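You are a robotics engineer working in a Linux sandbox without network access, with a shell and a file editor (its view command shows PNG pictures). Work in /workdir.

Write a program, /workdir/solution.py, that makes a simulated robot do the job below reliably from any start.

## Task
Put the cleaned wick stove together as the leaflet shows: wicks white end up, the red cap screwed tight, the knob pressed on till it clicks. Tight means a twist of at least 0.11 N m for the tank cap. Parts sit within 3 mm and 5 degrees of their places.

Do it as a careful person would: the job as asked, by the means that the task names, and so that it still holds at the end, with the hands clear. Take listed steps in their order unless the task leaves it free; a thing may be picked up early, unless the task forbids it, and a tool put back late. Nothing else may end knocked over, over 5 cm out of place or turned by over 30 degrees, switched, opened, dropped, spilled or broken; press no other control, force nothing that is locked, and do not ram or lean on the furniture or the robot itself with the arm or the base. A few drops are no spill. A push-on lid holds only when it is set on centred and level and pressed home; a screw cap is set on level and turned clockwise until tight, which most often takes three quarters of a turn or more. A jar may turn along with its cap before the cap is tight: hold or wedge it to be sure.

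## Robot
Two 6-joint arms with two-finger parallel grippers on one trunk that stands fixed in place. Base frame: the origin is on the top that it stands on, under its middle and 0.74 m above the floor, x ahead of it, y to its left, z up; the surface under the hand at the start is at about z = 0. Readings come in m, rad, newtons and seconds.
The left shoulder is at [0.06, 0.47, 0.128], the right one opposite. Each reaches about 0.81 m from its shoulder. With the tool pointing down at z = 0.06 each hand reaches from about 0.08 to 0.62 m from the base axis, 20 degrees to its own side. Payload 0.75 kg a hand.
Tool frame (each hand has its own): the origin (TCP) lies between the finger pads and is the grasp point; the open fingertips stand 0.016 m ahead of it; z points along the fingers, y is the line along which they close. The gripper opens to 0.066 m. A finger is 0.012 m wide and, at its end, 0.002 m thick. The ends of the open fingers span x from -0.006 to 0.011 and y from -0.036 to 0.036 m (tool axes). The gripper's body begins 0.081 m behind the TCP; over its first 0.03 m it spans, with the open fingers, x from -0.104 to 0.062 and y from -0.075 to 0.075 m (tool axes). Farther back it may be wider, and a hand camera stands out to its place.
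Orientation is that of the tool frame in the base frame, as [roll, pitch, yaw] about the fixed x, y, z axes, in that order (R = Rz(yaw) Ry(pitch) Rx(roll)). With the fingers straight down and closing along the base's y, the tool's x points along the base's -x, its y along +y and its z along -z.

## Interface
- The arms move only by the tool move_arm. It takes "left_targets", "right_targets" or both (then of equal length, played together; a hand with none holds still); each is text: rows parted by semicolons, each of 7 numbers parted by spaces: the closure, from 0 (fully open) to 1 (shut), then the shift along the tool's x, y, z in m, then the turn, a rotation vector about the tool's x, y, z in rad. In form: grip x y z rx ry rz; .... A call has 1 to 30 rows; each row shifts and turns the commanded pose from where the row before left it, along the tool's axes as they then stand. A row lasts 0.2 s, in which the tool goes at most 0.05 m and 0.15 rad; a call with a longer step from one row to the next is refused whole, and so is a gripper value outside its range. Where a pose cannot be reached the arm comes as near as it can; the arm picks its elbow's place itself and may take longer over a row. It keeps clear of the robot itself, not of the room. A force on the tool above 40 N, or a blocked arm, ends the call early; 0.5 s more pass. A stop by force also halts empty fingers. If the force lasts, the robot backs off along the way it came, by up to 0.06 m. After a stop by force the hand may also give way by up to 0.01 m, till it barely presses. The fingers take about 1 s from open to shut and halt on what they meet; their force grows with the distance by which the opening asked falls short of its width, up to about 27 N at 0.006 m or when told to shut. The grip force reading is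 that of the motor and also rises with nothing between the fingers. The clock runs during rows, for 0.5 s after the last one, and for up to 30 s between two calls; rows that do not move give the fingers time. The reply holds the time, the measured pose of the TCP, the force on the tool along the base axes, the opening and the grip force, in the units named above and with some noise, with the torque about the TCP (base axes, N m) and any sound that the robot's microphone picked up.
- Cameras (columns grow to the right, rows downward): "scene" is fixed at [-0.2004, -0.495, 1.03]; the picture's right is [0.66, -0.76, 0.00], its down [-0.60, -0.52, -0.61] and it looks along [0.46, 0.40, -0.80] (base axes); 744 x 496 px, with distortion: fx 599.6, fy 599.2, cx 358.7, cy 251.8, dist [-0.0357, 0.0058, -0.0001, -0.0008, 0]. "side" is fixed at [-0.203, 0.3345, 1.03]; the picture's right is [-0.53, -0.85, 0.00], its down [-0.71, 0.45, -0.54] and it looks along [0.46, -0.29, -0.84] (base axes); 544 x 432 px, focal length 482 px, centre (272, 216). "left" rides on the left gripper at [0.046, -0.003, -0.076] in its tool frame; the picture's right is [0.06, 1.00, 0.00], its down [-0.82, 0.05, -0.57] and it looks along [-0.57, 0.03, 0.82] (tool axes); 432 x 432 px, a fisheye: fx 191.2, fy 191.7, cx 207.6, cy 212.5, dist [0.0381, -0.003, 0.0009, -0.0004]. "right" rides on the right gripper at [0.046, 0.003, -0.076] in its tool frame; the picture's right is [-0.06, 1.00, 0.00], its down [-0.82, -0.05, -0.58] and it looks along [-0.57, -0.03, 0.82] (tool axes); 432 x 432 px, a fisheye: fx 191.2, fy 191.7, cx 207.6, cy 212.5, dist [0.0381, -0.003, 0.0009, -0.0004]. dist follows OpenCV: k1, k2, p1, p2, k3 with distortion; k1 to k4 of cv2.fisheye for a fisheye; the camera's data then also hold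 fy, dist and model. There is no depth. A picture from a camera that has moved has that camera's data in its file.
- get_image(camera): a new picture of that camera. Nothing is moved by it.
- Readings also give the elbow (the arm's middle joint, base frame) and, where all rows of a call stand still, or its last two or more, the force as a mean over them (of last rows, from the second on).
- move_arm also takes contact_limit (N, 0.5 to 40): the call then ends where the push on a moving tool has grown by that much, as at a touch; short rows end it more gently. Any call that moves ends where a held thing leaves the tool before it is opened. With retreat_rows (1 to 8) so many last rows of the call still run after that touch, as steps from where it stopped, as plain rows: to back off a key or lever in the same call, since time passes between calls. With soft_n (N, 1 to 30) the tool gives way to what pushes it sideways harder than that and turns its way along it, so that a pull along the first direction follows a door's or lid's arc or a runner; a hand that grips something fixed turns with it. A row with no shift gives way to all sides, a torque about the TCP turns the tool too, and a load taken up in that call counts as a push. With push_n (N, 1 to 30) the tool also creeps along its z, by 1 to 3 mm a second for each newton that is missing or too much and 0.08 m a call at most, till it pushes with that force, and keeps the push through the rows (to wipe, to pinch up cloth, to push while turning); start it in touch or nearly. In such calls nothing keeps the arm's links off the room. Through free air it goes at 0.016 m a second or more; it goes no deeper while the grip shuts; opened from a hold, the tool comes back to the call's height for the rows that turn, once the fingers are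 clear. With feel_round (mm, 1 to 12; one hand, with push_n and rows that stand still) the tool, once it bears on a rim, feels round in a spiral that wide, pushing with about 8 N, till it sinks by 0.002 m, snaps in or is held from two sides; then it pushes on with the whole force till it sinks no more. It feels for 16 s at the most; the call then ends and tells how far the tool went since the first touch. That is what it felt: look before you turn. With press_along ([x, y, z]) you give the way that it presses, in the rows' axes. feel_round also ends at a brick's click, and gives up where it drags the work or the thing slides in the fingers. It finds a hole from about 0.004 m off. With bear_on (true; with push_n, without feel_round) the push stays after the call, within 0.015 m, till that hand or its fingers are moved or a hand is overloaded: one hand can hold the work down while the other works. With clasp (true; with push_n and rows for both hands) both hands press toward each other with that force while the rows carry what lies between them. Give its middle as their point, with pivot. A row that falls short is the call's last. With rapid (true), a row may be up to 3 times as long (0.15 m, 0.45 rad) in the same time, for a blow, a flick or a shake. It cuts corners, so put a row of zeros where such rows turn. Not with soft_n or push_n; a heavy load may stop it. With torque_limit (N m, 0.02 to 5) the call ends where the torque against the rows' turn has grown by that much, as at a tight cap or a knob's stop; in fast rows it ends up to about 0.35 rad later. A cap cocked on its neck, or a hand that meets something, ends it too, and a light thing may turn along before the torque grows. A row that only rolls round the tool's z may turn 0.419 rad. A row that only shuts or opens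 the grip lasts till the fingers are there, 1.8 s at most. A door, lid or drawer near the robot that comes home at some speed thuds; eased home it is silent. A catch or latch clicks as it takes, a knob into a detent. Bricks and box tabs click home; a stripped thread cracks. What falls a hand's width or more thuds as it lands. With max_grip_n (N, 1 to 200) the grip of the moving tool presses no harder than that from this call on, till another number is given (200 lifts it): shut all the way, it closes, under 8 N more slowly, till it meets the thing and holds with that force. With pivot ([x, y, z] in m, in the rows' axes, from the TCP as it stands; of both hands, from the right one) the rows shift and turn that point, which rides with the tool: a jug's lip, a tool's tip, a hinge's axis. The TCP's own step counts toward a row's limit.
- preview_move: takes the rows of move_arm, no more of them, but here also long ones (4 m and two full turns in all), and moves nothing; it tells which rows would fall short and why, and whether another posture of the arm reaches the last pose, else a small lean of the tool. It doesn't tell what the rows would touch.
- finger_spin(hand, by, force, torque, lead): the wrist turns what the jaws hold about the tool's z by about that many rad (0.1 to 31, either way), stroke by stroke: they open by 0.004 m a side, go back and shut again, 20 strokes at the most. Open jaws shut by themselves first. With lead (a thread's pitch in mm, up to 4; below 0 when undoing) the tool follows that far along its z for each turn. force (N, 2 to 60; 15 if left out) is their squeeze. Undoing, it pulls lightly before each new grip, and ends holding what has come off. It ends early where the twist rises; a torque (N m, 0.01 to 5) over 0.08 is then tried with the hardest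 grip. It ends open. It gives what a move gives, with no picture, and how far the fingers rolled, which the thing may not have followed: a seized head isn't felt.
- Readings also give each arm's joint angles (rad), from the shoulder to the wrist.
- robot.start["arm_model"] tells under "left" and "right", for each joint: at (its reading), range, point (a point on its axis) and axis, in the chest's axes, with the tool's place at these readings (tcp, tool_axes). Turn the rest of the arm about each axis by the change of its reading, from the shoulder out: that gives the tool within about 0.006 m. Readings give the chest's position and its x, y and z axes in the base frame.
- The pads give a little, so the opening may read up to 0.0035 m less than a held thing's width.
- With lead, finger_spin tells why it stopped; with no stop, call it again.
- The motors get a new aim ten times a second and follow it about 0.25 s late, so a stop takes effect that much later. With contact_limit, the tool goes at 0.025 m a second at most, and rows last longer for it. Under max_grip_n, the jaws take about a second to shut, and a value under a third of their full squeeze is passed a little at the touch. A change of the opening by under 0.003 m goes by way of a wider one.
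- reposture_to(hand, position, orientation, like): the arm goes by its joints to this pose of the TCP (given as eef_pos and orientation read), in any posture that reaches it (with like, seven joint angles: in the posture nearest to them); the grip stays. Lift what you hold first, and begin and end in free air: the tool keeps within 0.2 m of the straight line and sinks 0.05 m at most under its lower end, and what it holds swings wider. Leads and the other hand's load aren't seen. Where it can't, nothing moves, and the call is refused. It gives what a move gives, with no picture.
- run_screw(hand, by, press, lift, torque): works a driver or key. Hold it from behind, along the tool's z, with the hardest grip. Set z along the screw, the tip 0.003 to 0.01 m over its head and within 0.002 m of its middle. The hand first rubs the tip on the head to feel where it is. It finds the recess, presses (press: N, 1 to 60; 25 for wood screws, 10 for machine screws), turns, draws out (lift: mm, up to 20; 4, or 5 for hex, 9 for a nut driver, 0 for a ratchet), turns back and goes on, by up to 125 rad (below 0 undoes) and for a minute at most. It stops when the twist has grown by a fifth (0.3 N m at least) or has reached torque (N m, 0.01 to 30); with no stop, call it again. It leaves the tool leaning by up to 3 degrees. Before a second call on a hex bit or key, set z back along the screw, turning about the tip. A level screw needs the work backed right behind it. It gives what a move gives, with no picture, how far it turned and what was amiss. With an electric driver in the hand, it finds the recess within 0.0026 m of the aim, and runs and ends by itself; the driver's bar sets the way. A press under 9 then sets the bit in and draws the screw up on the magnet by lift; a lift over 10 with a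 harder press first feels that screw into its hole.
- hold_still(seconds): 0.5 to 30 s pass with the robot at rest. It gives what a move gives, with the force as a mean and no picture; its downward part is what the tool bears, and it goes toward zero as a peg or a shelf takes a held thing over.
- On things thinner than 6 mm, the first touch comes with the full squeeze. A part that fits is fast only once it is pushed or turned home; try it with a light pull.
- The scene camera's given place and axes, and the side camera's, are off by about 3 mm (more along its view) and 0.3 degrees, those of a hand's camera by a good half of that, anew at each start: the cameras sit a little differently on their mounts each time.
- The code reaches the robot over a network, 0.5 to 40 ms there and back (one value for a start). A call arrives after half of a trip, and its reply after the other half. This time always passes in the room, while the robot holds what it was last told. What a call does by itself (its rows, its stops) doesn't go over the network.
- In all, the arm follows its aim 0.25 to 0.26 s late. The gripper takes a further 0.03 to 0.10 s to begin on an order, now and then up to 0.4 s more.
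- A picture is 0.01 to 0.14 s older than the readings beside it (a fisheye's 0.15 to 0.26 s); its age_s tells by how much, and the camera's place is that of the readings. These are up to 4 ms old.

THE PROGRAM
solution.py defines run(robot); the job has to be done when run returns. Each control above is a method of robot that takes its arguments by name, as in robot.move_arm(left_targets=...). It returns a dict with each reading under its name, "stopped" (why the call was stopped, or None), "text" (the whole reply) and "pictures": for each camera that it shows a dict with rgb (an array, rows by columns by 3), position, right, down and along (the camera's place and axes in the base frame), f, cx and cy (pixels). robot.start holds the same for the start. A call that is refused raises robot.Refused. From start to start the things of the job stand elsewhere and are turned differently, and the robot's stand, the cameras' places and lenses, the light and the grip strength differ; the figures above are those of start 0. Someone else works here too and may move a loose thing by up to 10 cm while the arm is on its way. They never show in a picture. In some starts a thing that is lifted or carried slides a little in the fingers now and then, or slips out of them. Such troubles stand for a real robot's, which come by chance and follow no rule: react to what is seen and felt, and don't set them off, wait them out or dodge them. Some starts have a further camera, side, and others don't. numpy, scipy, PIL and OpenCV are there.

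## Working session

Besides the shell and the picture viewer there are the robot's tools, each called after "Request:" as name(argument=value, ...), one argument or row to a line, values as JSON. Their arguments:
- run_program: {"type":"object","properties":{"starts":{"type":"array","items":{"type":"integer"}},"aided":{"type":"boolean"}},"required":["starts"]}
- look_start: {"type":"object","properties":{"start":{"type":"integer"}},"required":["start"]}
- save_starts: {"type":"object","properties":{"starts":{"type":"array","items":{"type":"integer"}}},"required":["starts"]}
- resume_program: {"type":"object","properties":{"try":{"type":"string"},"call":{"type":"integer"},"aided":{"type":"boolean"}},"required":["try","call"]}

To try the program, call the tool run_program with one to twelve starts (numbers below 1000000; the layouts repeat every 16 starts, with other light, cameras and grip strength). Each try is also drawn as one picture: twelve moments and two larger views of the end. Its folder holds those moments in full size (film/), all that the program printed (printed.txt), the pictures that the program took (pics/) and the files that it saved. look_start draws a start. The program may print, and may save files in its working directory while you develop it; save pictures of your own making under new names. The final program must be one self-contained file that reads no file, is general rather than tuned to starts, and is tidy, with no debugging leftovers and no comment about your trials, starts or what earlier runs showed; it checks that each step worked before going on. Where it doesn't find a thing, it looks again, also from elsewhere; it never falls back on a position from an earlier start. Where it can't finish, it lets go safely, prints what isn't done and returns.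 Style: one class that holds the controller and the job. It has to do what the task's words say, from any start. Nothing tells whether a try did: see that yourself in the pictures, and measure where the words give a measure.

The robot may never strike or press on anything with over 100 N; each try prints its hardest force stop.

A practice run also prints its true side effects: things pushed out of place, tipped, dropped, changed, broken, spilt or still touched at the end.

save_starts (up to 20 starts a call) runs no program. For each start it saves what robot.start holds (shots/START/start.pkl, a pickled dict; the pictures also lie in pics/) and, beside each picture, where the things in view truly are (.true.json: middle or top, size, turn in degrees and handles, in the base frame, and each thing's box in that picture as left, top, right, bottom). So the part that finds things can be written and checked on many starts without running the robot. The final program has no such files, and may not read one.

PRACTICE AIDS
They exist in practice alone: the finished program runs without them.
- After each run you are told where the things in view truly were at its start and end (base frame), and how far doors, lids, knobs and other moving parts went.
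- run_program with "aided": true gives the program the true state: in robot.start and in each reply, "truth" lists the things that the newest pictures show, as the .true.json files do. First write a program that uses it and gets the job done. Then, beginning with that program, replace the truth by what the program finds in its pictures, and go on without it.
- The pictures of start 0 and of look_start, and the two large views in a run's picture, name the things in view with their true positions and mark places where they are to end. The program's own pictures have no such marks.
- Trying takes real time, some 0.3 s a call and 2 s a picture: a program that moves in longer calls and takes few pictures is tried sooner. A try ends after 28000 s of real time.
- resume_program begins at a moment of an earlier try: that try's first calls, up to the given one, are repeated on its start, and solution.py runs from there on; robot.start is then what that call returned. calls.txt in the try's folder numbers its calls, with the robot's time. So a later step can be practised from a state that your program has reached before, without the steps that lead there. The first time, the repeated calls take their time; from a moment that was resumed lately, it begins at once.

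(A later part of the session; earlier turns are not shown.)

```bash
cd /workdir && cat src/a_geom.py src/b_arm.py src/d_shapes.py
```

```text
"""Put the wick stove together as its leaflet shows, guided by the two hand cameras."""
from types import SimpleNamespace

import cv2
import numpy as np
from scipy import ndimage
from scipy.spatial.transform import Rotation

MM, DEG = 1e-3, np.pi / 180
UP = np.array([0.0, 0.0, 1.0])


# ---------------------------------------------------------------- poses

def pose(place=(0, 0, 0), turn=(0, 0, 0)):
    """A 4 x 4 pose from a place and a rotation vector or matrix."""
    result = np.eye(4)
    result[:3, 3] = place
    result[:3, :3] = turn if np.ndim(turn) == 2 else cv2.Rodrigues(np.array(turn, float))[0]
    return result


def spin(axis, angle):
    """The rotation matrix about the x (0), y (1) or z (2) axis."""
    result = np.eye(3)
    a, b = (axis + 1) % 3, (axis + 2) % 3
    result[a, a] = result[b, b] = np.cos(angle)
    result[b, a] = np.sin(angle)
    result[a, b] = -result[b, a]
    return result


def turn_of(matrix):
    return Rotation.from_matrix(matrix[:3, :3]).as_rotvec()


def inverse(frame):
    return pose(-frame[:3, 3] @ frame[:3, :3], frame[:3, :3].T)


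def carry(frame, points):
    """Points of a frame in its parent frame."""
    return np.asarray(points, float) @ frame[:3, :3].T + frame[:3, 3]


def nudged(frame, twist):
    """The pose shifted, and turned about its own origin, along the base axes."""
    return pose(frame[:3, 3] + twist[:3], pose(turn=twist[3:])[:3, :3] @ frame[:3, :3])


def twist_between(start, end):
    """The twist that nudges start onto end."""
    return np.r_[end[:3, 3] - start[:3, 3], turn_of(end[:3, :3] @ start[:3, :3].T)]


def raised(frame, height):
    return pose(UP * height) @ frame


def upright(x, y, z, yaw=0.0):
    return pose((x, y, z), spin(2, yaw))


def yaw_of(frame):
    return np.arctan2(frame[1, 0], frame[0, 0])


def lean_of(frame):
    return np.arccos(np.clip(frame[2, 2], -1, 1))


def polar(radius, angle):
    return radius * np.cos(angle), radius * np.sin(angle)


def wrapped(angle, period=2 * np.pi):
    return (angle + period / 2) % period - period / 2


def length(vector):
    return np.linalg.norm(vector, axis=-1)


def unit(vector):
    return vector / np.maximum(length(vector), 1e-12)[..., None]


def lever(arm):
    """Maps a twist about one point to the same motion about the point `arm` away from it."""
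    result = np.eye(6)
    result[:3, 3:] = np.cross(np.eye(3), arm).T
    return result


def spread(across, height, lean, yaw):
    """The covariance of a pose."""
    return np.diag(np.square([across, across, height, lean, lean, yaw]) + 1e-12)



# ---------------------------------------------------------------- arms

SHOULDERS = {"left": np.array([0.06, 0.47, 0.128]), "right": np.array([0.06, -0.47, 0.128])}
UPPER_ARM, FOREARM, HAND = np.array([0.05955, 0.0, 0.3]), 0.3, 0.1997
LINKS = ((2, 0 * UP), (1, UPPER_ARM), (1, FOREARM * UP), (2, 0 * UP), (1, 0 * UP), (2, HAND * UP))
JOINT_RANGE = np.array([(-2.9, 2.9), (-1.7, 1.15), (0.5, 2.85), (-1.9, 1.9), (0.35, 2.08), (-2.8, 2.8)])
DOWN = np.diag([-1.0, 1.0, -1.0])
PINCH = np.array([4.0, 0.0, 14.0]) * MM
OPENING = 66 * MM
DETOURS = np.array([(0.25, 0, 0, 0, 0, 0.25), (0, 0.25, -0.25, 0, 0, 0), (0, 0, 0.1, 0, -0.1, 0),
                    (0, 0, 0, 0.05, 0, 0), (0, 0, 0, 0, 0.05, 0), (0, 0, 0, 0, 0, 0.5)])

# How far each joint trails its command: dry friction (rad), its growth with load and the sag (rad per N m).
FRICTION = np.array([2.0, 4.0, 8.7, 3.5, 5.0, 1.7]) * 1e-3
LOAD_FRICTION = np.array([0.0, 1.45, 0.0, 0.0, 0.0, 0.0]) * 1e-3
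SAG = np.array([0.0, 3.0, 2.3, 12.0, 8.0, 0.0]) * 1e-3

# How far an arm may be from its readings: joint offsets, flex per N m, and a rest that changes with posture.
JOINT_DOUBT = np.array([1.5, 1.5, 1.5, 3.0, 3.0, 3.0]) * DEG
FLEX_DOUBT = np.array([0.01, 4.0, 4.0, 20.0, 20.0, 10.0]) * 1e-3
SLACK = spread(0.6 * MM, 0.6 * MM, 0.15 * DEG, 0.15 * DEG)


def chain(shoulder, joints, load=0.0):
    """The tool's pose at these joint angles, its slopes by them, and gravity's torque on each joint."""
    place, turn, points, axes = shoulder, np.eye(3), np.zeros((6, 3)), np.zeros((6, 3))
    for k, (axis, link) in enumerate(LINKS):
        points[k], axes[k] = place, turn[:, axis]
        turn = turn @ spin(axis, joints[k])
        place = place + turn @ link
    moment = np.zeros((6, 3))
    for borne_by, mass, centre in ((2, 0.8, points[1:3].mean(0)), (3, 0.7, points[2:4].mean(0)),
                                   (6, 0.8, points[4] + turn @ (-0.012, 0, 0.08)), (6, load, place)):
        moment[:borne_by] += 9.81 * mass * (centre - points[:borne_by])
    return SimpleNamespace(tool=pose(place, turn), slopes=np.r_[np.cross(axes, place - points).T, axes.T],
                           torque=axes[:, 1] * moment[:, 0] - axes[:, 0] * moment[:, 1])


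def joints_for(shoulder, tool):
    """The joint angles, elbow up, that come nearest to a pose of the tool."""
    wrist = tool[:3, 3] - HAND * tool[:3, 2] - shoulder
    upper, crook = length(UPPER_ARM), np.arctan2(UPPER_ARM[0], UPPER_ARM[2])
    bend = np.arccos(np.clip((wrist @ wrist - upper ** 2 - FOREARM ** 2) / (2 * upper * FOREARM), -1, 0.99))
    waist = np.arctan2(wrist[1], wrist[0])
    lift = np.arctan2(length(wrist[:2]), wrist[2]) - np.arctan2(FOREARM * np.sin(bend), upper + FOREARM * np.cos(bend))
    rest = (spin(2, waist) @ spin(1, lift + bend)).T @ tool[:3, :3]
    return np.array([waist, lift - crook, bend + crook, np.arctan2(rest[1, 2], rest[0, 2]),
                     np.arccos(np.clip(rest[2, 2], -1, 1)), np.arctan2(rest[2, 1], -rest[2, 0])])


def leeway(shoulder, tool):
    """How far the nearest joint is from the end of its working range; below 0 out of reach."""
    joints = joints_for(shoulder, tool)
    return min((joints - JOINT_RANGE[:, 0]).min(), (JOINT_RANGE[:, 1] - joints).min())


def pointing(yaw, tilt):
    """The tool's axes with the fingers down, then swung forward by `tilt` in the direction `yaw`."""
    return spin(2, yaw) @ spin(1, -tilt) @ DOWN


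def bearing(start, end):
    return np.arctan2(end[1] - start[1], end[0] - start[0])


def straight(start, end, stride):
    """The poses that lead straight from one to another, a stride apart at most."""
    twist = twist_between(start, end)
    count = int(max(length(twist[:3]) / stride, length(twist[3:]) / 0.14)) + 1
    return [nudged(start, twist * k / count) for k in range(1, count + 1)]


def swept(shoulder, *postures, stride=0.025):
    """The tool's poses as the joints turn evenly from posture to posture."""
    poses = []
    for first, last in zip(postures, postures[1:]):
        slopes = chain(shoulder, (first + last) / 2).slopes
        count = int(max(length(slopes[:3] @ (last - first)) / stride, abs(last - first).max() / 0.11)) + 1
        poses += [chain(shoulder, joints).tool for joints in np.linspace(first, last, count + 1)[1:]]
    return poses


# ---------------------------------------------------------------- shapes, in millimetres

def drum(radius, foot, top, bore=0, at=(0, 0), fillet=0, rims=("foot", "top")):
    """An upright cylinder or tube, and those of its rims that show as edges."""
    rings = [(*at, z, radius, sign * fillet) for rim, z, sign in (("foot", foot, -1), ("top", top, 1)) if rim in rims]
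    inset = 0.38 * fillet
    return dict(walls=[(*at, foot, top, radius, bore)], bodies=[(*at, foot + inset, top - inset, radius - inset, bore)],
                rings=rings + ([(*at, top, bore, 0)] if bore else []))


def circle(radius, z, at=(0, 0)):
    return dict(rings=[(*at, z, radius, 0)])


def filling(radius, foot, top, places):
    """Round bodies that take up room but show no edges."""
    return dict(bodies=[(*at, foot, top, radius, 0) for at in places])


def make_shape(*pieces, sunk=-np.inf):
    """Joins pieces to a shape; while it stands, a rack may hide it up to the height `sunk`."""
    fields = dict(walls=(-1, 6), bodies=(-1, 6), rings=(-1, 5), lines=(-1, 2, 3))
    return SimpleNamespace(**{name: MM * np.reshape([row for piece in pieces for row in piece.get(name, ())], size)
                              for name, size in fields.items()}, sunk=sunk * MM)


def around(radius, count, first=0.0):
    return [polar(radius, first + 2 * np.pi * k / count) for k in range(count)]


def fin(angle, inner, outer, half, top):
    corners = np.array([(inner, -half, top), (outer, -half, top), (outer, half, top), (inner, half, top)])
    corners = corners @ spin(2, angle).T
    return dict(lines=list(zip(corners, np.roll(corners, 1, 0))),
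                **filling(half, 16, top, [polar(r, angle) for r in np.linspace(inner + half, outer - half, 4)]))


def finger_edges(width):
    """The edges of the fingers and their rail that the hand's camera sees, in the tool's frame."""
    corners = np.array([(17.3, 20.8, -27), (9.2, 0.3, 15.8), (-0.7, 0, 14.7), (-24.4, 6.55, -50),
                        (27.2, 23, -46.8), (27.2, 14, -46.8)]) + (0, width / MM / 2, 0)
    lines = [corners[[a, b]] * (1, side, 1) for a, b in ((0, 1), (1, 2), (2, 3), (4, 5)) for side in (-1, 1)]
    return make_shape(dict(lines=lines + [[(-49.7, -25, -66.4), (-49.7, 25, -66.4)]]))


def block(near, far, step):
    """Points that fill the room between two rectangles, each given as (z, x from, x to, y from, y to)."""
    points = []
    for z, x0, x1, y0, y1 in np.linspace(near, far, int(abs(near[0] - far[0]) / step) + 2):
        points += [(x, y, z) for x in np.linspace(x0, x1, int((x1 - x0) / step) + 2)
                   for y in np.linspace(y0, y1, int((y1 - y0) / step) + 2)]
    return np.array(points) * MM


FINGER_BLOCKS = (block((16, -1, 9.5, -0.2, 1.5), (-58, -28, 24, 6, 30), 13),
                 block((-46, 10, 30, 5, 25), (-81, -24, 30, 4, 26), 20))
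HAND_BODY = np.vstack([block((-81, -22, 20, -75, 75), (-106, -22, 20, -75, 75), 15),
                       block((-70, 46, 62, -9, 9), (-100, 20, 62, -9, 9), 19),
                       block((-100, -104, -40, -22, 22), (-135, -104, -40, -22, 22), 18),
                       block((-120, -32, 32, -32, 32), (-220, -32, 32, -32, 32), 33)])


def finger_blocks(width):
    return [(points + (0, width / 2, 0)) * (1, side, 1) for points in FINGER_BLOCKS for side in (-1, 1)]


TUBES, POSTS = around(48, 8, 22.5 * DEG), around(113, 3)
FILLER, SPINDLE = polar(104, 201 * DEG), polar(104, 159 * DEG)

# Limits of hue (degrees), saturation and brightness.
BLUE, RED, BRASS = (170, 240, 0.2, 1, 0, 1), (-25, 11, 0.3, 1, 0.15, 1), (28, 80, 0.25, 1, 0, 1)
DARK, WHITE = (-90, 270, 0, 0.4, 0, 0.5), (-90, 270, 0, 0.33, 0.25, 1)
# Loose parts stand on the table or on a tray's floor, about this far to either side of FLOOR.
FLOOR = 2 * MM


def kind(shape, face, rim, tint=None, patch=0, turns=0):
    """How a thing looks: the height and radius of its plainest rim, its tint at the radius `patch`,
    and the number of turns that leave it the same (0: round)."""
    return dict(shape=shape, face=face * MM, rim=rim * MM, tint=tint, patch=patch * MM, turns=turns,
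                size=2 * shape.bodies[:, 4].max(), height=shape.rings[:, 2].max())


def fitting(places, seat, entry, clear=0, short=0):
    """Where a part goes on the tank: the heights of its foot when it is seated, when it begins to enter and
    when it clears what stands there, and how far short of its seat it is let go."""
    return dict(seats=[pose(MM * np.array([*at, seat])) for at in places], entry=(entry - seat) * MM,
                clear=(max(clear, entry) - seat) * MM, short=short * MM)


def holding(grip, width, mass, tilts, offset=0, squeeze=27):
    """How a part is held: at what height and distance from its axis, and with what tilts of the hand."""
    return dict(grip=grip * MM, width=width * MM, mass=mass, tilts=DEG * np.array(tilts), offset=offset * MM,
                squeeze=squeeze)


MIDDLE, SMALL = [(0, 0)], (-22, -10, 0, 10, 20, 30)
TANK = kind(make_shape(drum(124.5, 10, 62, fillet=4), drum(30, 62, 108, rims=("top",)),
                       drum(13.5, 62, 79.5, 10.5, FILLER), drum(8, 62, 80, at=SPINDLE),
                       drum(3, 80, 92, at=SPINDLE, rims=()), *[drum(8.3, 62, 119.7, 6.4, at) for at in TUBES],
                       *[drum(7.6, 62, 200, at=at, rims=("top",)) for at in POSTS],
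                       *[drum(3.8, 200, 214, at=at, rims=()) for at in POSTS]), 58, 124, BLUE, 90, turns=1)
PARTS = dict(
    strainer=kind(make_shape(drum(9.2, 0, 16.5, rims=("foot",)), drum(13, 16.5, 18), circle(9, 18)), 18, 13, BRASS, 11)
    | fitting([FILLER], 63.8, 80, short=6) | holding(15, 26, 0.01, SMALL, squeeze=15),
    knob=kind(make_shape(drum(14, 0, 20.7, rims=("foot",)), circle(12.9, 21.7)), 19, 14, DARK, 7)
    | fitting([SPINDLE], 79, 92) | holding(11, 28, 0.01, SMALL),
    cap=kind(make_shape(drum(18, 0, 17, rims=("foot",)), circle(16.7, 18)), 17, 17.5, RED, 10)
    | fitting([FILLER], 78, 83) | holding(9, 36, 0.01, SMALL),
    ring=kind(make_shape(drum(82, 0, 8.5, 79.1), filling(82, 0, 3.5, MIDDLE), drum(33.5, 3.7, 9, rims=("foot",)),
                         drum(13.5, 9, 40, fillet=1, rims=("top",)), *[circle(9.2, 3.7, at) for at in TUBES]),
              8, 81, turns=8)
    | fitting(MIDDLE, 108.3, 119.7) | holding(24, 28, 0.15, (0, 10, 20)),
    wick=kind(make_shape(drum(5.5, 0, 68, fillet=1), sunk=30), 68, 5.5, WHITE, 2.5)
    | fitting(TUBES, 80, 119.7, short=4) | holding(58, 11, 0.005, (0, 10, 20, 25, 30, 35, 40, 45), squeeze=15),
    inner=kind(make_shape(drum(37.5, 0, 70, 34.1, rims=("top",))), 70, 36)
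    | fitting(MIDDLE, 112.3, 117, clear=148) | holding(56, 3.3, 0.07, (0, 10), offset=35.8),
    spreader=kind(make_shape(drum(33, 0, 8.5, rims=()), drum(40, 8.5, 10.5), drum(8.1, 10.5, 26.5)), 10, 40, BRASS, 25)
    | fitting(MIDDLE, 174.3, 182) | holding(19, 17, 0.05, (0, 10, 20)),
    middle=kind(make_shape(drum(61.5, 0, 85, 58, rims=("top",))), 85, 60)
    | fitting(MIDDLE, 112.3, 119.7, clear=200) | holding(67, 3.3, 0.12, (0, 10), offset=59.8),
    outer=kind(make_shape(drum(77.5, 0, 100, 74.5), circle(74.5, 0)), 100, 76)
    | fitting(MIDDLE, 112.3, 117, clear=200) | holding(82, 3, 0.18, (0, 10), offset=76),
    stand=kind(make_shape(drum(106, 0, 4.8, 84.3), circle(84.3, 0), *[drum(11, 0, 4.8, 5, at) for at in POSTS],
                          *[fin((30 + 60 * k) * DEG, 51, 102.4, 2.6, 32) for k in range(6)]), 4, 106, DARK, 95, turns=3)
    | fitting(MIDDLE, 200, 216) | holding(24, 52, 0.2, (20, 25, 30, 35, 40, 45), offset=76.7) | dict(height=32 * MM))

# The robot's own mast and shoulders, and the planes (normal, offset) of table, side wall and leaflet.
FIXTURES = np.array([(0, 0, 0, 0.11, 0.047, 0), (0, 0, 0, 0.9, 0.025, 0),
                     *[(x, y, 0, top, radius, 0) for x, y, _ in SHOULDERS.values()
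                       for top, radius in ((0.015, 0.115), (0.085, 0.095), (0.17, 0.08))]])
BOUNDS = np.array([(0, 0, 1, -0.002), (0, 1, 0, 0.625), (-0.87, 0, 0.49, 0.485)])


def standing(shape, frame):
    """A shape's bodies in the base frame."""
    x, y, foot, top, radius, bore = shape.bodies.T
    ends = carry(frame, [np.c_[x, y, foot], np.c_[x, y, top]])
    sway = radius * np.sin(lean_of(frame))
    return np.c_[ends.mean(0)[:, :2], ends[..., 2].min(0) - sway, ends[..., 2].max(0) + sway,
                 radius + length((ends[1] - ends[0])[:, :2]) / 2, bore]


def skin(shape):
    """Points spread over a shape's bodies."""
    return np.array([(x + dx, y + dy, z) for x, y, foot, top, radius, _ in shape.bodies
                     for z in np.linspace(foot, top, int((top - foot) / 0.025) + 1)
                     for dx, dy in around(radius, int(radius / 0.003) + 2)])


def crowding(points, margins, bodies):
    """0 where all points keep their margin from all bodies and bounds; 1 more for each one touched."""
    low, high = points.min(0) - margins.max(), points.max(0) + margins.max()
    x, y, foot, top, radius, _ = bodies.T
    near = ((np.c_[x + radius, y + radius, top] > low) & (np.c_[x - radius, y - radius, foot] < high)).all(1)
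    x, y, foot, top, radius, bore = bodies[near].T
    out = np.hypot(points[:, :1] - x, points[:, 1:2] - y)
    across = np.maximum(out - radius, np.where(bore > 0, bore - out, -1))
    along = np.maximum(points[:, 2:] - top, foot - points[:, 2:])
    gaps = np.where((across > 0) & (along > 0), np.hypot(across, along), np.maximum(across, along))
    gaps = np.c_[gaps, points @ BOUNDS[:, :3].T + BOUNDS[:, 3]]
    return np.square(np.clip(1 - (gaps / margins[:, None]).min(0), 0, 2)).sum()
```

```bash
cd /workdir && cat src/c_vision.py src/e_find.py
```

```text
# ---------------------------------------------------------------- pictures

def make_view(picture):
    """A picture with its lens and the camera's pose."""
    u, _, v = np.linalg.svd(np.array([picture[k] for k in ("right", "down", "along")], float).T)
    rgb = np.asarray(picture["rgb"], np.float32)
    view = SimpleNamespace(
        pose=pose(picture["position"], u @ v),
        focal=np.array([picture["f"], picture.get("fy", picture["f"])]),
        centre=np.array([picture["cx"], picture["cy"]]),
        dist=np.array(picture.get("dist", np.zeros(5)), float),
        fisheye=picture.get("model") == "fisheye",
        rgb=cv2.GaussianBlur(rgb, (0, 0), 0.55),
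        clear=np.zeros(rgb.shape[:2], np.uint8))
    view.clear[3:-3, 3:-3] = 1
    middle = view.rgb[40:200, 80:-80]
    view.grain = np.percentile(length(middle[:, 1:] - middle[:, :-1]), 35)
    if view.fisheye:
        rows, columns = np.indices(view.clear.shape)
        view.clear[np.hypot(columns - view.centre[0], rows - view.centre[1]) > 1.12 * view.focal[0]] = 0
    return view


def project(view, points):
    """The pixels of points in the base frame."""
    x, y, z = np.moveaxis(carry(inverse(view.pose), points), -1, 0)
    if view.fisheye:
        radius = np.maximum(np.hypot(x, y), 1e-9)
        angle = np.minimum(np.arctan2(radius, z), 1.7)
        scale = angle * np.polyval([*view.dist[3::-1], 1], angle ** 2) / radius
        flat = x * scale, y * scale
    else:
        k1, k2, p1, p2, k3 = view.dist
        x, y = np.clip([x / np.maximum(z, 1e-3), y / np.maximum(z, 1e-3)], -1.2, 1.2)
        r2 = x * x + y * y
        scale = np.polyval([k3, k2, k1, 1], r2)
        flat = (x * scale + 2 * p1 * x * y + p2 * (r2 + 2 * x * x),
                y * scale + 2 * p2 * x * y + p1 * (r2 + 2 * y * y))
    return np.stack(flat, -1) * view.focal + view.centre


def sample(image, pixels, mode=cv2.INTER_LINEAR):
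    """The image's values at an array of pixels."""
    grid = np.asarray(pixels, np.float32)
    if grid.size == 0:
        return np.zeros(grid.shape[:-1] + image.shape[2:], image.dtype)
    values = cv2.remap(image, grid.reshape(-1, grid.shape[-2], 2), None, mode)
    return values.reshape(grid.shape[:-1] + image.shape[2:])


def in_sight(view, pixels):
    return sample(view.clear, pixels, cv2.INTER_NEAREST) > 0


def outline(shape, eye, focal):
    """Points on a shape's edges as seen from `eye`, a few pixels apart, with their tangents."""
    lines = list(shape.lines)
    for x, y, foot, top, radius, _ in shape.walls:
        towards = eye[:2] - (x, y)
        if length(towards) > 1.05 * radius and top - foot > 5 * MM:
            for side in (-1, 1):
                dx, dy = polar(radius, np.arctan2(towards[1], towards[0]) + side * np.arccos(radius / length(towards)))
                lines.append(np.array([(x + dx, y + dy, foot), (x + dx, y + dy, top)]))
    points, tangents = [], []
    for x, y, z, radius, fillet in shape.rings:
        count = int(np.clip(2 * np.pi * radius * focal / length(eye - (x, y, z)) / 2.5, 8, 140))
        outward = np.c_[(*polar(1, np.arange(count) * 2 * np.pi / count), np.zeros(count))]
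        ring, tangent = (x, y, z) + radius * outward, outward[:, [1, 0, 2]] * (-1, 1, 1)
        if fillet:
            # A rounded rim shows only where the line of sight grazes it.
            normal = unit(np.cross(tangent, ring - eye))
            normal *= np.sign(normal[:, 2:] * fillet)
            grazed = (normal * outward).sum(1) > 0
            ring, tangent = (ring + abs(fillet) * (normal - outward) - fillet * UP)[grazed], tangent[grazed]
        points.append(ring)
        tangents.append(tangent)
    for start, end in lines:
        count = int(np.clip(focal * length(unit(start - eye) - unit(end - eye)) / 2.5, 1, 40))
        points.append(start + np.outer((np.arange(count) + 0.5) / count, end - start))
        tangents.append(np.tile(unit(end - start), (count, 1)))
    return np.vstack(points), np.vstack(tangents)


def hidden(points, eye, shape, frame, margin):
    """Which points lie behind the shape's round bodies, each grown by `margin`."""
    back = inverse(frame)
    start = carry(back, points)[:, None]
    way = carry(back, eye) - start
    x, y, foot, top, radius, bore = shape.bodies.T
    dx, dy, rise = start[..., 0] - x, start[..., 1] - y, way[..., 2] + 1e-9
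    ends = np.array([foot - margin - start[..., 2], top + margin - start[..., 2]]) / rise
    speed = way[..., 0] ** 2 + way[..., 1] ** 2 + 1e-12
    nearest = -(dx * way[..., 0] + dy * way[..., 1]) / speed
    miss = dx * dx + dy * dy - nearest ** 2 * speed
    outer = np.sqrt(np.maximum((radius + margin) ** 2 - miss, 0) / speed)
    inner = np.sqrt(np.maximum(np.where(bore > 0, bore - margin, 0) ** 2 - miss, 0) / speed)
    enter = np.maximum(np.maximum(ends.min(0), nearest - outer), 0)
    leave = np.minimum(np.minimum(ends.max(0), nearest + outer), 1)
    return ((enter < leave) & ((enter < nearest - inner) | (leave > nearest + inner))).any(1)


def visible(view, points, shape, frame, others):
    eye = view.pose[:3, 3]
    seen = in_sight(view, project(view, points)) & ~hidden(points, eye, shape, frame, -0.15 * MM)
    seen &= (points[:, 2] > shape.sunk) | (lean_of(frame) > 20 * DEG)
    for other, other_frame in others:
        seen &= ~hidden(points, eye, other, other_frame, 0.6 * MM)
    return seen


def edge_probes(view, shape, frame, others, reach):
    """Searches across the shape's expected outline for edges, `reach` pixels to either side."""
    points, tangents = outline(shape, carry(inverse(frame), view.pose[:3, 3]), view.focal[0])
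    points, tangents = carry(frame, points), tangents @ frame[:3, :3].T
    seen = visible(view, points, shape, frame, others)
    if seen.sum() < 12:
        return None
    points, tangents = points[seen], tangents[seen]
    pixels = project(view, points)
    flow = (project(view, points[:, None] + 1e-5 * np.eye(3)) - pixels[:, None]) / 1e-5
    along = unit(np.einsum("nk,nkp->np", tangents, flow))
    normal = along[:, ::-1] * (1, -1)
    shift = np.einsum("nkp,np->nk", flow, normal)
    steps = np.arange(-reach - 1, reach + 1.1, 0.5)
    grid = pixels[:, None] + steps[:, None] * normal[:, None]
    colours = sum(sample(view.rgb, grid + k * along[:, None], cv2.INTER_CUBIC) for k in (-1, 0, 1)) / 3
    slope = length(colours[:, 2:] - colours[:, :-2])
    before, here, after = slope[:, :-2], slope[:, 1:-1], slope[:, 2:]
    peak = (here > before) & (here >= after) & in_sight(view, grid[:, 2:-2])
    contrast = np.maximum(here - 1.5 - 1.5 * view.grain, 0)
    return SimpleNamespace(
        seen=seen, pixels=pixels, normal=normal,
        slopes=np.c_[shift, np.cross(points - frame[:3, 3], shift)],
        offsets=steps[2:-2] + peak * 0.25 * (after - before) / np.maximum(2 * here - before - after, 1e-6),
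        strength=peak * contrast / (contrast + 4))


def best_twist(probes, covariance, reach):
    """The twist within the given spread that lays most of the outline on edges."""
    random = np.random.default_rng(0)
    root = np.linalg.cholesky(covariance)
    slopes = (probes.slopes @ root).astype(np.float32)
    gains, axes = np.linalg.eigh(slopes.T @ slopes / len(slopes))
    gains = np.sqrt(np.maximum(gains, 1e-9))
    thin = slice(None, None, len(slopes) // 400 + 1)
    slopes, strength = slopes[thin], np.pad(probes.strength[thin], ((0, 0), (8, 8)))
    rows = np.arange(len(slopes))
    guesses = np.vstack([np.zeros(6), 1.2 * random.standard_normal((1500, 6))])
    for width, keep in ((1.6, 40), (1.1, 20), (0.8, 8), (0.6, 1)):
        bell = np.exp(-0.5 * (np.arange(-7, 8) / 2 / width) ** 2)
        field = np.max([weight * np.roll(strength, k - 7, 1) for k, weight in enumerate(bell)], 0)
        cells = np.clip(2 * (guesses @ slopes.T + reach) + 8.5, 0, field.shape[1] - 1).astype(int)
        score = field[rows, cells].mean(1) - 0.002 * (guesses ** 2).sum(1)
        best = guesses[np.argsort(-score)[:keep]]
        scatter = random.standard_normal((800, 6)) * np.minimum(0.4 * width / gains, 0.6) @ axes.T
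        guesses = np.vstack([best, np.repeat(best, 800 // keep, 0) + scatter])
    return root @ best[0]


def fit_shape(view, shape, guess, covariance, others=()):
    """Fits a shape's outline to a picture. Gives its pose, what the picture alone tells of it
    (information), the pose's covariance, and the share of the outline that lies on edges."""
    probes = edge_probes(view, shape, guess, others, 1)
    if probes is None:
        return None
    play = np.sqrt(np.einsum("ni,ij,nj->n", probes.slopes, covariance, probes.slopes))
    reach = int(np.clip(3 * np.percentile(play, 90) + 2, 4, 40))
    frame = nudged(guess, best_twist(edge_probes(view, shape, guess, others, reach), covariance, reach))
    prior = np.linalg.inv(covariance)
    for width in (1.2, 0.8, 0.7):
        probes = edge_probes(view, shape, frame, others, 4)
        if probes is None:
            return None
        rows, step, strayed = np.arange(len(probes.slopes)), np.zeros(6), twist_between(guess, frame)
        for _ in range(6):
            gaps = probes.offsets - (probes.slopes @ step)[:, None]
            pull = probes.strength * np.exp(-0.5 * (gaps / width) ** 2)
            chosen = pull.argmax(1)
            weight = pull[rows, chosen]
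            weighted = probes.slopes.T * weight / (0.5 + weight.sum() / 100)
            information = weighted @ probes.slopes
            step = np.linalg.solve(information + prior, weighted @ probes.offsets[rows, chosen] - prior @ strayed)
        frame = nudged(frame, step)
    return SimpleNamespace(pose=frame, information=information, covariance=np.linalg.inv(information + prior),
                           support=weight.mean(), count=len(weight), share=probes.seen.mean())


def blot(view, points):
    """Masks what a convex body before the camera hides."""
    if (points.mean(0) - view.pose[:3, 3]) @ view.pose[:3, 2] < 0:
        return
    hull = cv2.convexHull(np.round(project(view, points)).astype(np.int32))
    cv2.fillConvexPoly(view.clear, hull, 0)
    cv2.polylines(view.clear, [hull], True, 0, 3)


# ---------------------------------------------------------------- finding things

CELL = 1.5 * MM
TABLE = np.stack(np.meshgrid(np.arange(-0.09, 0.6, CELL), np.arange(-0.63, 0.6, CELL)), -1)


def tinted(colours, tint):
    """Which colours lie within a tint's limits of hue, saturation and brightness."""
    hsv = cv2.cvtColor(np.float32(colours).reshape(-1, colours.shape[-2], 3) / 255, cv2.COLOR_RGB2HSV)
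    hsv[..., 0] = (hsv[..., 0] + 90) % 360 - 90
    return ((hsv >= tint[::2]) & (hsv <= tint[1::2])).all(-1).reshape(colours.shape[:-1])


def has_tint(view, thing, frame):
    if not thing.tint:
        return True
    pixels = project(view, carry(frame, [(*at, thing.face) for at in around(thing.patch, 16)]))
    return tinted(sample(view.rgb, pixels), thing.tint).sum() > 0.4 * in_sight(view, pixels).sum()


def rim_votes(view, thing):
    """For each cell of the table, how well a view shows the thing's round top there, and if it could."""
    coarse = cv2.resize(TABLE, None, fx=0.25, fy=0.25)
    pixels = project(view, np.dstack([coarse, np.full(coarse.shape[:2], thing.face + FLOOR)]))
    pixels = cv2.resize(pixels, None, fx=4, fy=4)[:len(TABLE), :TABLE.shape[1]]
    top, seen = sample(view.rgb, pixels), np.float32(in_sight(view, pixels))
    dy, dx = np.gradient(top, axis=(0, 1))
    square, slant, total = (dx * dx - dy * dy).sum(-1), 2 * (dx * dy).sum(-1), (dx * dx + dy * dy).sum(-1)
    weight = seen / (total + 10 + view.grain ** 2)
    half = int(thing.size / 2 / CELL) + 3
    y, x = CELL * np.mgrid[-half:half + 1, -half:half + 1]
    radius, angle = np.hypot(x, y), np.arctan2(y, x)
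    rim, patch = (np.exp(-np.square((radius - at) / CELL)) for at in (thing.rim, thing.patch))
    rim, patch = rim / rim.sum(), patch / patch.sum()
    votes = (cv2.filter2D(square * weight, -1, rim * np.cos(2 * angle))
             + cv2.filter2D(slant * weight, -1, rim * np.sin(2 * angle)))
    if thing.tint:
        votes *= 0.2 + 0.8 * cv2.filter2D(np.float32(tinted(top, thing.tint)), -1, patch)
    (ux, vx), (uy, vy) = np.moveaxis(np.gradient(pixels, axis=(0, 1)), -1, 1)
    detail = np.minimum(abs(ux * vy - uy * vx), 1)
    return cv2.dilate(np.maximum(votes, 0), np.ones((5, 5))) * detail, cv2.filter2D(seen, -1, rim) * detail


def likely_spots(views, thing, count):
    """The spots of the table where the views agree best on the thing's top."""
    votes, chances = sum(np.array(rim_votes(view, thing)) for view in views)
    score = cv2.GaussianBlur(votes / (chances + 0.6), (0, 0), 1)
    peaks = (score == ndimage.maximum_filter(score, 15)) & (score > 0.07)
    peaks &= (TABLE @ BOUNDS[1:, :2].T + BOUNDS[1:, 3] > 0.4 * thing.size).all(-1)
    order = np.argsort(-score[peaks])[:count]
    return list(zip(TABLE[peaks][order], score[peaks][order]))


def confirm(views, thing, guess, doubt, others):
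    """Fits a guess to the views that show it largest. Gives the mean pose and how well they support it."""
    def size_in(view):
        probes = edge_probes(view, thing.shape, guess, others, 1)
        return 0 if probes is None else len(probes.pixels)

    fits = []
    for view in sorted(views, key=size_in)[:-5:-1]:
        fit = fit_shape(view, thing.shape, guess, doubt, others)
        if fit:
            fits.append((fit.support * (1 if has_tint(view, thing, fit.pose) else 0.6), twist_between(guess, fit.pose)))
    if not fits:
        return guess, 0
    supports, twists = map(np.array, zip(*sorted(fits, key=lambda fit: -fit[0])[:3]))
    return nudged(guess, np.average(twists, 0, supports ** 4 + 1e-9)), supports.mean()


def best_turn(views, thing, frame, doubt, others):
    """The frame turned about the vertical so that the thing's outline fits the views best."""
    if not thing.turns:
        return frame
    guesses = [frame @ upright(0, 0, 0, yaw) for yaw in np.arange(0, 2 * np.pi / thing.turns, 12 * DEG)]
    return max((confirm(views, thing, guess, doubt, others) for guess in guesses), key=lambda found: found[1])[0]
```

```bash
cd /workdir && cat src/m_class.py src/n_plan.py
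```

```text
SEEN = 0.45
MOVED, ASKEW = spread(4 * MM, 0, 0, 2 * DEG), spread(2.5 * MM, 5 * MM, 4 * DEG, 2 * DEG)
SLIDE = np.diag(np.square([3 * MM, 1 * MM, 4 * MM, 4 * DEG, 10 * DEG, 4 * DEG]))


def holds(arm, part):
    return max(0.8 * part.width - 1.5 * MM, 1 * MM) < arm.width < part.width + 4 * MM


class Mishap(Exception):
    """A step did not go as it should."""


class StoveAssembler:
    """Keeps one joint estimate of the arms' errors and the things' poses, and does the job by it."""

    def __init__(self, robot):
        self.robot = robot
        self.state, self.covariance = np.zeros(0), np.zeros((0, 0))
        self.things, self.tank, self.unseen, self.sounds, self.failed = [], None, 0.21, [], []
        self.arms = [SimpleNamespace(name=name, shoulder=shoulder, joints=None, closure=0.0, held=None,
                                     trail=np.zeros((2, 6))) for name, shoulder in SHOULDERS.items()]
        self.left, self.right = self.arms
        for arm in self.arms:
            arm.errors = self.allot(np.diag(np.r_[JOINT_DOUBT, FLEX_DOUBT] ** 2))
            arm.slack = self.allot(SLACK)
            arm.camera = self.new_node(arm, np.eye(4), spread(2 * MM, 2 * MM, 0.2 * DEG, 0.2 * DEG), name=arm.name)
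            arm.fingers = self.new_node(arm, np.eye(4), spread(0, 0, 0, 0), name="fingers", size=0.1)
        self.take_readings(robot.start)
        for arm in self.arms:
            arm.command = chain(arm.shoulder, arm.joints).tool

    # ------------------------------------------------------------ the estimate

    def allot(self, covariance):
        cells = slice(len(self.state), len(self.state) + len(covariance))
        self.state = np.pad(self.state, (0, len(covariance)))
        self.covariance = np.pad(self.covariance, (0, len(covariance)))
        self.covariance[cells, cells] = covariance
        return cells

    def new_node(self, parent, frame, doubt, **fields):
        node = SimpleNamespace(cells=self.allot(doubt), **fields)
        self.attach(node, parent, frame, doubt)
        return node

    def attach(self, node, parent, frame, doubt, pivot=None):
        """Starts a node's estimate anew: `frame` in its parent (an arm, a node or None for the table),
        uncertain by `doubt` about the pose `pivot`."""
        node.parent, node.pivot = parent, frame if pivot is None else pivot
        node.frame = inverse(node.pivot) @ frame
        self.state[node.cells] = self.covariance[node.cells] = self.covariance[:, node.cells] = 0
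        self.covariance[node.cells, node.cells] = doubt

    def posture(self, arm, joints):
        return chain(arm.shoulder, joints, arm.held.mass if arm.held else 0.0)

    def locate(self, node):
        """The true pose of a tool or node, and its slopes by the state."""
        slopes = np.zeros((6, len(self.state)))
        if node is None:
            return np.eye(4), slopes
        if hasattr(node, "shoulder"):
            torque = self.posture(node, node.joints).torque
            offset, flex = self.state[node.errors].reshape(2, 6)
            links = chain(node.shoulder, node.joints + offset + flex * torque)
            slopes[:, node.errors], slopes[:, node.slack] = np.c_[links.slopes, links.slopes * torque], np.eye(6)
            return nudged(links.tool, self.state[node.slack]), slopes
        parent, slopes = self.locate(node.parent)
        pivot = parent @ node.pivot
        frame = pivot @ pose(*self.state[node.cells].reshape(2, 3)) @ node.frame
        slopes = lever(frame[:3, 3] - parent[:3, 3]) @ slopes
        slopes[:, node.cells] = lever(frame[:3, 3] - pivot[:3, 3]) @ np.kron(np.eye(2), pivot[:3, :3])
        return frame, slopes

    def where(self, node):
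        return self.locate(node)[0]

    def sighting(self, view, thing):
        """A thing's expected pose in a view, its slopes by the state, and its covariance."""
        view.pose, camera_slopes = self.locate(view.camera)
        frame, slopes = self.locate(thing)
        ray = frame[:3, 3] - view.pose[:3, 3]
        slopes = slopes - lever(ray) @ camera_slopes
        blur = 0.15 * length(ray) / view.focal[0]
        doubt = slopes @ self.covariance @ slopes.T + spread(blur, blur, 2 * blur / thing.size, 2 * blur / thing.size)
        doubt[:3, :3] += np.outer(ray, ray) * (2 * blur / thing.size) ** 2
        return frame, slopes, doubt

    def measure(self, view, thing):
        """Fits a thing to a view near its expected pose."""
        guess, _, doubt = self.sighting(view, thing)
        others = [(other.shape, self.where(other)) for other in self.things if other is not thing]
        return fit_shape(view, thing.shape, guess, doubt, others)

    def believe(self, view, thing, fit):
        """Takes a fit into the estimate, by an iterated Kalman update."""
        seen, before = inverse(view.pose) @ fit.pose, self.state
        for _ in range(3):
            frame, slopes, doubt = self.sighting(view, thing)
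            gain = np.linalg.solve(doubt, slopes @ self.covariance).T
            self.state = before + gain @ (twist_between(frame, view.pose @ seen) + slopes @ (self.state - before))
        shrunk = self.covariance - gain @ (doubt - np.linalg.inv(np.linalg.inv(doubt) + fit.information)) @ gain.T
        self.covariance = (shrunk + shrunk.T) / 2
        view.pose = self.where(view.camera)

    def observe(self, view, thing, support=0.4):
        fit = self.measure(view, thing)
        if fit is None or fit.support < support:
            return None
        self.believe(view, thing, fit)
        return fit

    def unsettle(self, thing, doubt):
        self.covariance[thing.cells, thing.cells] += doubt

    def track(self, view, thing, slip):
        """Observes a thing that may have moved by the covariance `slip`. Gives its support, None if hidden."""
        near = self.measure(view, thing)
        if near is None:
            return None
        self.unsettle(thing, slip)
        fit = self.measure(view, thing)
        if fit is None or fit.support < max(near.support + 0.05, SEEN):
            self.unsettle(thing, -slip)
            fit = near
        if fit.support > 0.85 * SEEN:
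            self.believe(view, thing, fit)
        return fit.support

    def look(self, arm):
        """A picture from the hand at rest; the fingers tell how the camera sits, and are then masked."""
        self.take_readings(self.robot.hold_still(seconds=0.5))
        view = make_view(self.robot.get_image(camera=arm.name)["pictures"][arm.name])
        view.camera = arm.camera
        arm.camera.pivot = inverse(chain(arm.shoulder, arm.joints).tool) @ view.pose
        if not arm.held and arm.width > 30 * MM:
            arm.fingers.shape = finger_edges(arm.width)
            self.observe(view, arm.fingers, 0.55)
        view.pose = self.where(arm.camera)
        for hand in self.arms:
            for points in finger_blocks(hand.width) + [HAND_BODY] * (hand is not arm):
                blot(view, carry(self.where(hand), points))
        view.clear[362:] = 0
        return view

    # ------------------------------------------------------------ motion

    def take_readings(self, reply):
        for arm in self.arms:
            turn = Rotation.from_euler("xyz", reply[f"{arm.name}_orientation"]).as_matrix()
            joints = joints_for(arm.shoulder, pose(reply[f"{arm.name}_eef_pos"], turn))
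            if arm.joints is not None:
                self.loosen(arm, np.exp(-length(joints - arm.joints) / 0.8))
            arm.joints, arm.width = joints, reply[f"{arm.name}_gripper_width"]
            arm.force, arm.torque = (np.array(reply[f"{arm.name}_wrist_{kind}"]) for kind in ("force", "torque"))
        self.sounds += [line for line in reply["text"].splitlines() if line.startswith("heard")]
        return reply

    def loosen(self, arm, kept):
        """Forgets all but the share `kept` of what is known of an arm's slack."""
        self.state[arm.slack] *= kept
        self.covariance[arm.slack] *= kept
        self.covariance[:, arm.slack] *= kept
        self.covariance[arm.slack, arm.slack] += (1 - kept ** 2) * SLACK

    def readings_for(self, arm, tool):
        """What the joints read when the tool truly has this pose."""
        joints = joints_for(arm.shoulder, nudged(tool, -self.state[arm.slack]))
        offset, flex = self.state[arm.errors].reshape(2, 6)
        return joints - offset - flex * self.posture(arm, joints - offset).torque

    def command_for(self, arm, joints, way):
        """The pose to command so that the joints, each moving its `way` (-1 to 1), come to these readings."""
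        torque = self.posture(arm, joints).torque
        lead = way * (FRICTION + LOAD_FRICTION * abs(torque) + arm.trail[1]) + arm.trail[0] - SAG * torque
        return chain(arm.shoulder, joints + lead).tool

    def send(self, arm, commands, **options):
        """Plays commanded poses as rows, and gives the last reply."""
        rows = []
        for command in commands:
            twist = twist_between(arm.command, command)
            count = int(max(length(twist[:3]) / 0.049, length(twist[3:]) / 0.149)) + 1
            for _ in range(count):
                rows.append(" ".join(f"{v:.6f}" for v in (arm.closure, *(twist.reshape(2, 3) @ arm.command[:3, :3]).ravel() / count)))
                arm.command = nudged(arm.command, twist / count)
        for first in range(0, len(rows), 30):
            reply = self.robot.move_arm(**{f"{arm.name}_targets": "; ".join(rows[first:first + 30])}, **options)
            self.take_readings(reply)
            if reply["stopped"] or "out of reach" in reply["text"]:
                arm.command = chain(arm.shoulder, arm.joints).tool
                self.step_joints(arm, arm.joints)
                break
        if arm.held and not holds(arm, arm.held):
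            raise Mishap(f"the {arm.held.name} slipped out of the fingers")
        return reply

    def move(self, arm, *waypoints, stride=0.035, **options):
        """Leads the tool through true poses."""
        commands, before = [], arm.joints
        for start, end in zip([self.where(arm), *waypoints], waypoints):
            for tool in straight(start, end, stride):
                joints = self.readings_for(arm, tool)
                commands.append(self.command_for(arm, joints, np.clip((joints - before) / 1e-3, -1, 1)))
                before = joints
        return self.send(arm, commands, **options)

    def step_joints(self, arm, joints):
        """A small, exact move of the joints. Gives what it shows of their friction; None if it failed."""
        way = np.sign(joints - arm.joints) * (abs(joints - arm.joints) > 0.4e-3)
        command = self.command_for(arm, joints, way)
        try:
            reply = self.take_readings(self.robot.reposture_to(
                hand=arm.name, position=command[:3, 3].tolist(),
                orientation=Rotation.from_matrix(command[:3, :3]).as_euler("xyz").tolist(),
                like=np.insert(arm.joints * (1 if arm is self.right else (-1, 1, 1, -1, 1, -1)), 2, 0).tolist()))
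        except self.robot.Refused:
            return None
        arm.command = chain(arm.shoulder, arm.joints).tool if reply["stopped"] else command
        return None if reply["stopped"] else np.array([abs(way), way]) * np.clip(joints - arm.joints, -0.01, 0.01)

    def shifted_joints(self, arm, point, shift):
        """The readings that shift a point of the tool while the wrist's joints stay."""
        slopes = lever(self.where(arm)[:3, :3] @ point) @ chain(arm.shoulder, arm.joints).slopes
        return arm.joints + np.r_[np.linalg.solve(slopes[:3, :3], shift), 0, 0, 0]

    def settle(self, arm, goal, tolerance=0.5 * MM, point=PINCH):
        """Works off what friction left of a move in free air, till a point of the tool is at its place."""
        for attempt in range(9):
            tool = self.where(arm)
            miss = carry(goal, point) - carry(tool, point)
            aligned = length(twist_between(tool, goal)[3:] * (0.5, 0.5, 1)) < 0.4 * DEG * tolerance / (0.5 * MM)
            if aligned and length(miss * (1, 1, 0.4)) < tolerance * (1 + attempt / 10):
                return
            if length(miss) > 20 * MM:
                break
            joints = self.shifted_joints(arm, point, miss) if aligned else self.readings_for(arm, goal)
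            lesson = self.step_joints(arm, joints)
            if lesson is None:
                break
            arm.trail = np.clip(arm.trail + 0.3 * lesson, -0.006, 0.006)
        if length(carry(goal, point) - carry(self.where(arm), point)) > 4 * MM:
            raise Mishap(f"the {arm.name} hand does not get to its place")

    def set_jaws(self, arm, width, **options):
        arm.closure = float(np.clip(1 - width / OPENING, 0, 1))
        return self.send(arm, [arm.command], **options)

    # ------------------------------------------------------------ planning

    def obstacles(self, arm, *ignored, other_hand=True):
        bodies = [FIXTURES, [(0.3, 0, 0, self.unseen, 1, 0)]] + [standing(thing.shape, self.where(thing)) for thing in self.things
                               if thing is not arm.held and not any(thing is one for one in ignored)]
        if other_hand:
            tool = self.where(self.other(arm))
            bodies += [[(x, y, z - half, z + half, radius, 0)] for back, half, radius in
                       ((0.02, 0.04, 0.055), (0.1, 0.06, 0.09), (0.2, 0.05, 0.05))
                       for x, y, z in [carry(tool, -back * UP)]]
        return np.vstack(bodies)

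    def other(self, arm):
        return self.left if arm is self.right else self.right

    def hull(self, width, cargo=None):
        """Points on the hand and what it carries, and the room that each of them should have."""
        points = np.vstack([HAND_BODY, *finger_blocks(width)])
        if cargo is None:
            return points, np.interp(points[:, 2], (-0.08, 0.016), (0.018, 0.004))
        return np.vstack([points, cargo]), np.full(len(points) + len(cargo), 0.022)

    def strain(self, arm, tool, hull, bodies):
        """How ill a pose suits the arm: 0 with room all round, about 1 at a touch or out of reach."""
        joints = self.readings_for(arm, tool)
        slack = min((joints - JOINT_RANGE[:, 0]).min(), (JOINT_RANGE[:, 1] - joints).min())
        crook = arm.shoulder + spin(2, joints[0]) @ spin(1, joints[1]) @ (UPPER_ARM * UP) - (0, 0.03, 0)
        return (crowding(np.vstack([carry(tool, hull[0]), crook]), np.r_[hull[1], 0.03], bodies)
                + np.clip(0.3 - slack / 0.15, 0, 3) ** 2)

    def lifted(self, arm, tool, height):
        """The pose raised towards a height, as far as the arm reaches."""
        for rise in np.arange(height - tool[2, 3], 0, -0.005):
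            if joints_for(arm.shoulder, raised(tool, rise))[2] > 0.45 and leeway(arm.shoulder, raised(tool, rise)) > -0.06:
                return raised(tool, rise)
        return tool

    def route(self, arm, goal):
        """The best way found to a pose, over or round what stands between, and its worst strain."""
        start, bodies, cargo = self.where(arm), self.obstacles(arm), np.zeros((0, 3))
        if arm.held:
            cargo = carry(inverse(start) @ self.where(arm.held), skin(arm.held.shape))
        hull = self.hull(max(arm.width, (1 - arm.closure) * OPENING), cargo)
        given = [(end, self.strain(arm, end, hull, bodies)) for end in (start, goal)]
        random, best, least = np.random.default_rng(0), None, np.inf
        for attempt in range(150):
            if attempt > 5 and least < 0.15 + 0.008 * attempt:
                break
            height = max(start[2, 3], goal[2, 3]) + 0.04 * (attempt % 6 - 1)
            ends = [self.lifted(arm, end, height if attempt else 0) for end in (start, goal)]
            postures = [joints_for(arm.shoulder, end) for end in ends]
            if attempt > 5:
                share = random.uniform(0.1, 0.9)
                via = share * postures[0] + (1 - share) * postures[1] + random.normal(0, 1, 6) @ DETOURS
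                postures.insert(1, np.clip(via, *JOINT_RANGE.T))
            poses = (straight(start, ends[0], 0.025) * (ends[0] is not start) + swept(arm.shoulder, *postures)
                     + straight(ends[1], goal, 0.025) * (ends[1] is not goal))
            cost, worst = 0.004 * len(poses), 0
            for tool in poses:
                excuse = max(strain * (length(tool[:3, 3] - end[:3, 3]) < 0.06) for end, strain in given)
                strain = self.strain(arm, tool, hull, bodies)
                strain -= 0.9 * min(strain, excuse)
                cost, worst = cost + strain, max(worst, strain)
                if cost > least:
                    break
            else:
                best, least = (poses, worst), cost
        return best

    def travel(self, arm, goal):
        for _ in range(2):
            poses, strain = self.route(arm, goal)
            if strain > 1.2:
                break
            if not self.move(arm, *poses, stride=0.045)["stopped"]:
                return
        raise Mishap(f"the way of the {arm.name} hand is barred")

    def viewpoint(self, arm, target, distance, yaws, tilts, ahead=12 * DEG):
        """The best of some poses that show the hand's camera a target beside the fingertips; earlier ones
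        are preferred. Gives it with its strain."""
        hull, bodies = self.hull(OPENING, np.zeros((0, 3))), self.obstacles(arm, other_hand=False)
        aim = np.array([0.046, 0, -0.076]) + distance * spin(1, -ahead) @ UP
        tools = [pose(target - pointing(yaw, tilt) @ aim, pointing(yaw, tilt)) for yaw in yaws for tilt in tilts]
        strains = [self.strain(arm, tool, hull, bodies) + 0.005 * k for k, tool in enumerate(tools)]
        return tools[np.argmin(strains)], min(strains)

    def plan(self, part, seat):
        """Chooses the arm, its hold on a part, and the part's turn at its seat, with most room at both ends."""
        start, end = self.where(part), self.where(self.tank) @ seat
        count = 6 if part.turns and part.offset else 24
        yaws, best = np.arange(count) * 2 * np.pi / count, SimpleNamespace(cost=np.inf)
        matching = np.subtract.outer(range(count), range(count)) % (count // (part.turns or count)) == 0
        wide, narrow = self.hull(min(part.width + 16 * MM, OPENING)), self.hull(part.width + 8 * MM)
        for arm in self.arms:
            bodies = self.obstacles(arm, part, other_hand=False)
            crossing = 0.2 * (start[1, 3] * np.sign(arm.shoulder[1]) < -0.1)

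            def cost(tool, hull, rise):
                if min(leeway(arm.shoulder, raised(tool, up)) for up in (0, rise)) < -0.05:
                    return np.inf
                roll, reach = joints_for(arm.shoulder, tool)[5], length((tool[:3, 3] - arm.shoulder)[:2])
                return (self.strain(arm, tool, hull, bodies) + self.strain(arm, raised(tool, rise), hull, bodies)
                        + 0.03 * roll ** 2 + 0.4 * (1 + tool[2, 2]) + 0.3 * reach
                        + sum(0.3 * np.exp(-3 * length(twist_between(tool, old))) for old in self.failed))

            for tilt in part.tilts:
                for offset in {part.offset, -part.offset}:
                    holds = [upright(0, 0, 0, yaw) @ pose((0, offset, part.grip), pointing(0, tilt)) @ pose(-PINCH)
                             for yaw in yaws]
                    taking = [cost(start @ hold, wide, part.height - part.grip + 0.03) for hold in holds]
                    if min(taking) >= best.cost:
                        continue
                    placing = [cost(raised(end @ hold, part.short), narrow, part.entry - part.short + 0.02)
                               for hold in holds]
                    costs = np.where(matching, np.add.outer(taking, placing), np.inf) + crossing
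                    i, j = np.unravel_index(costs.argmin(), costs.shape)
                    if costs[i, j] < best.cost:
                        best = SimpleNamespace(cost=costs[i, j], arm=arm, hold=holds[i], tilt=tilt,
                                               seat=seat @ upright(0, 0, 0, yaws[j] - yaws[i]))
        return best
```

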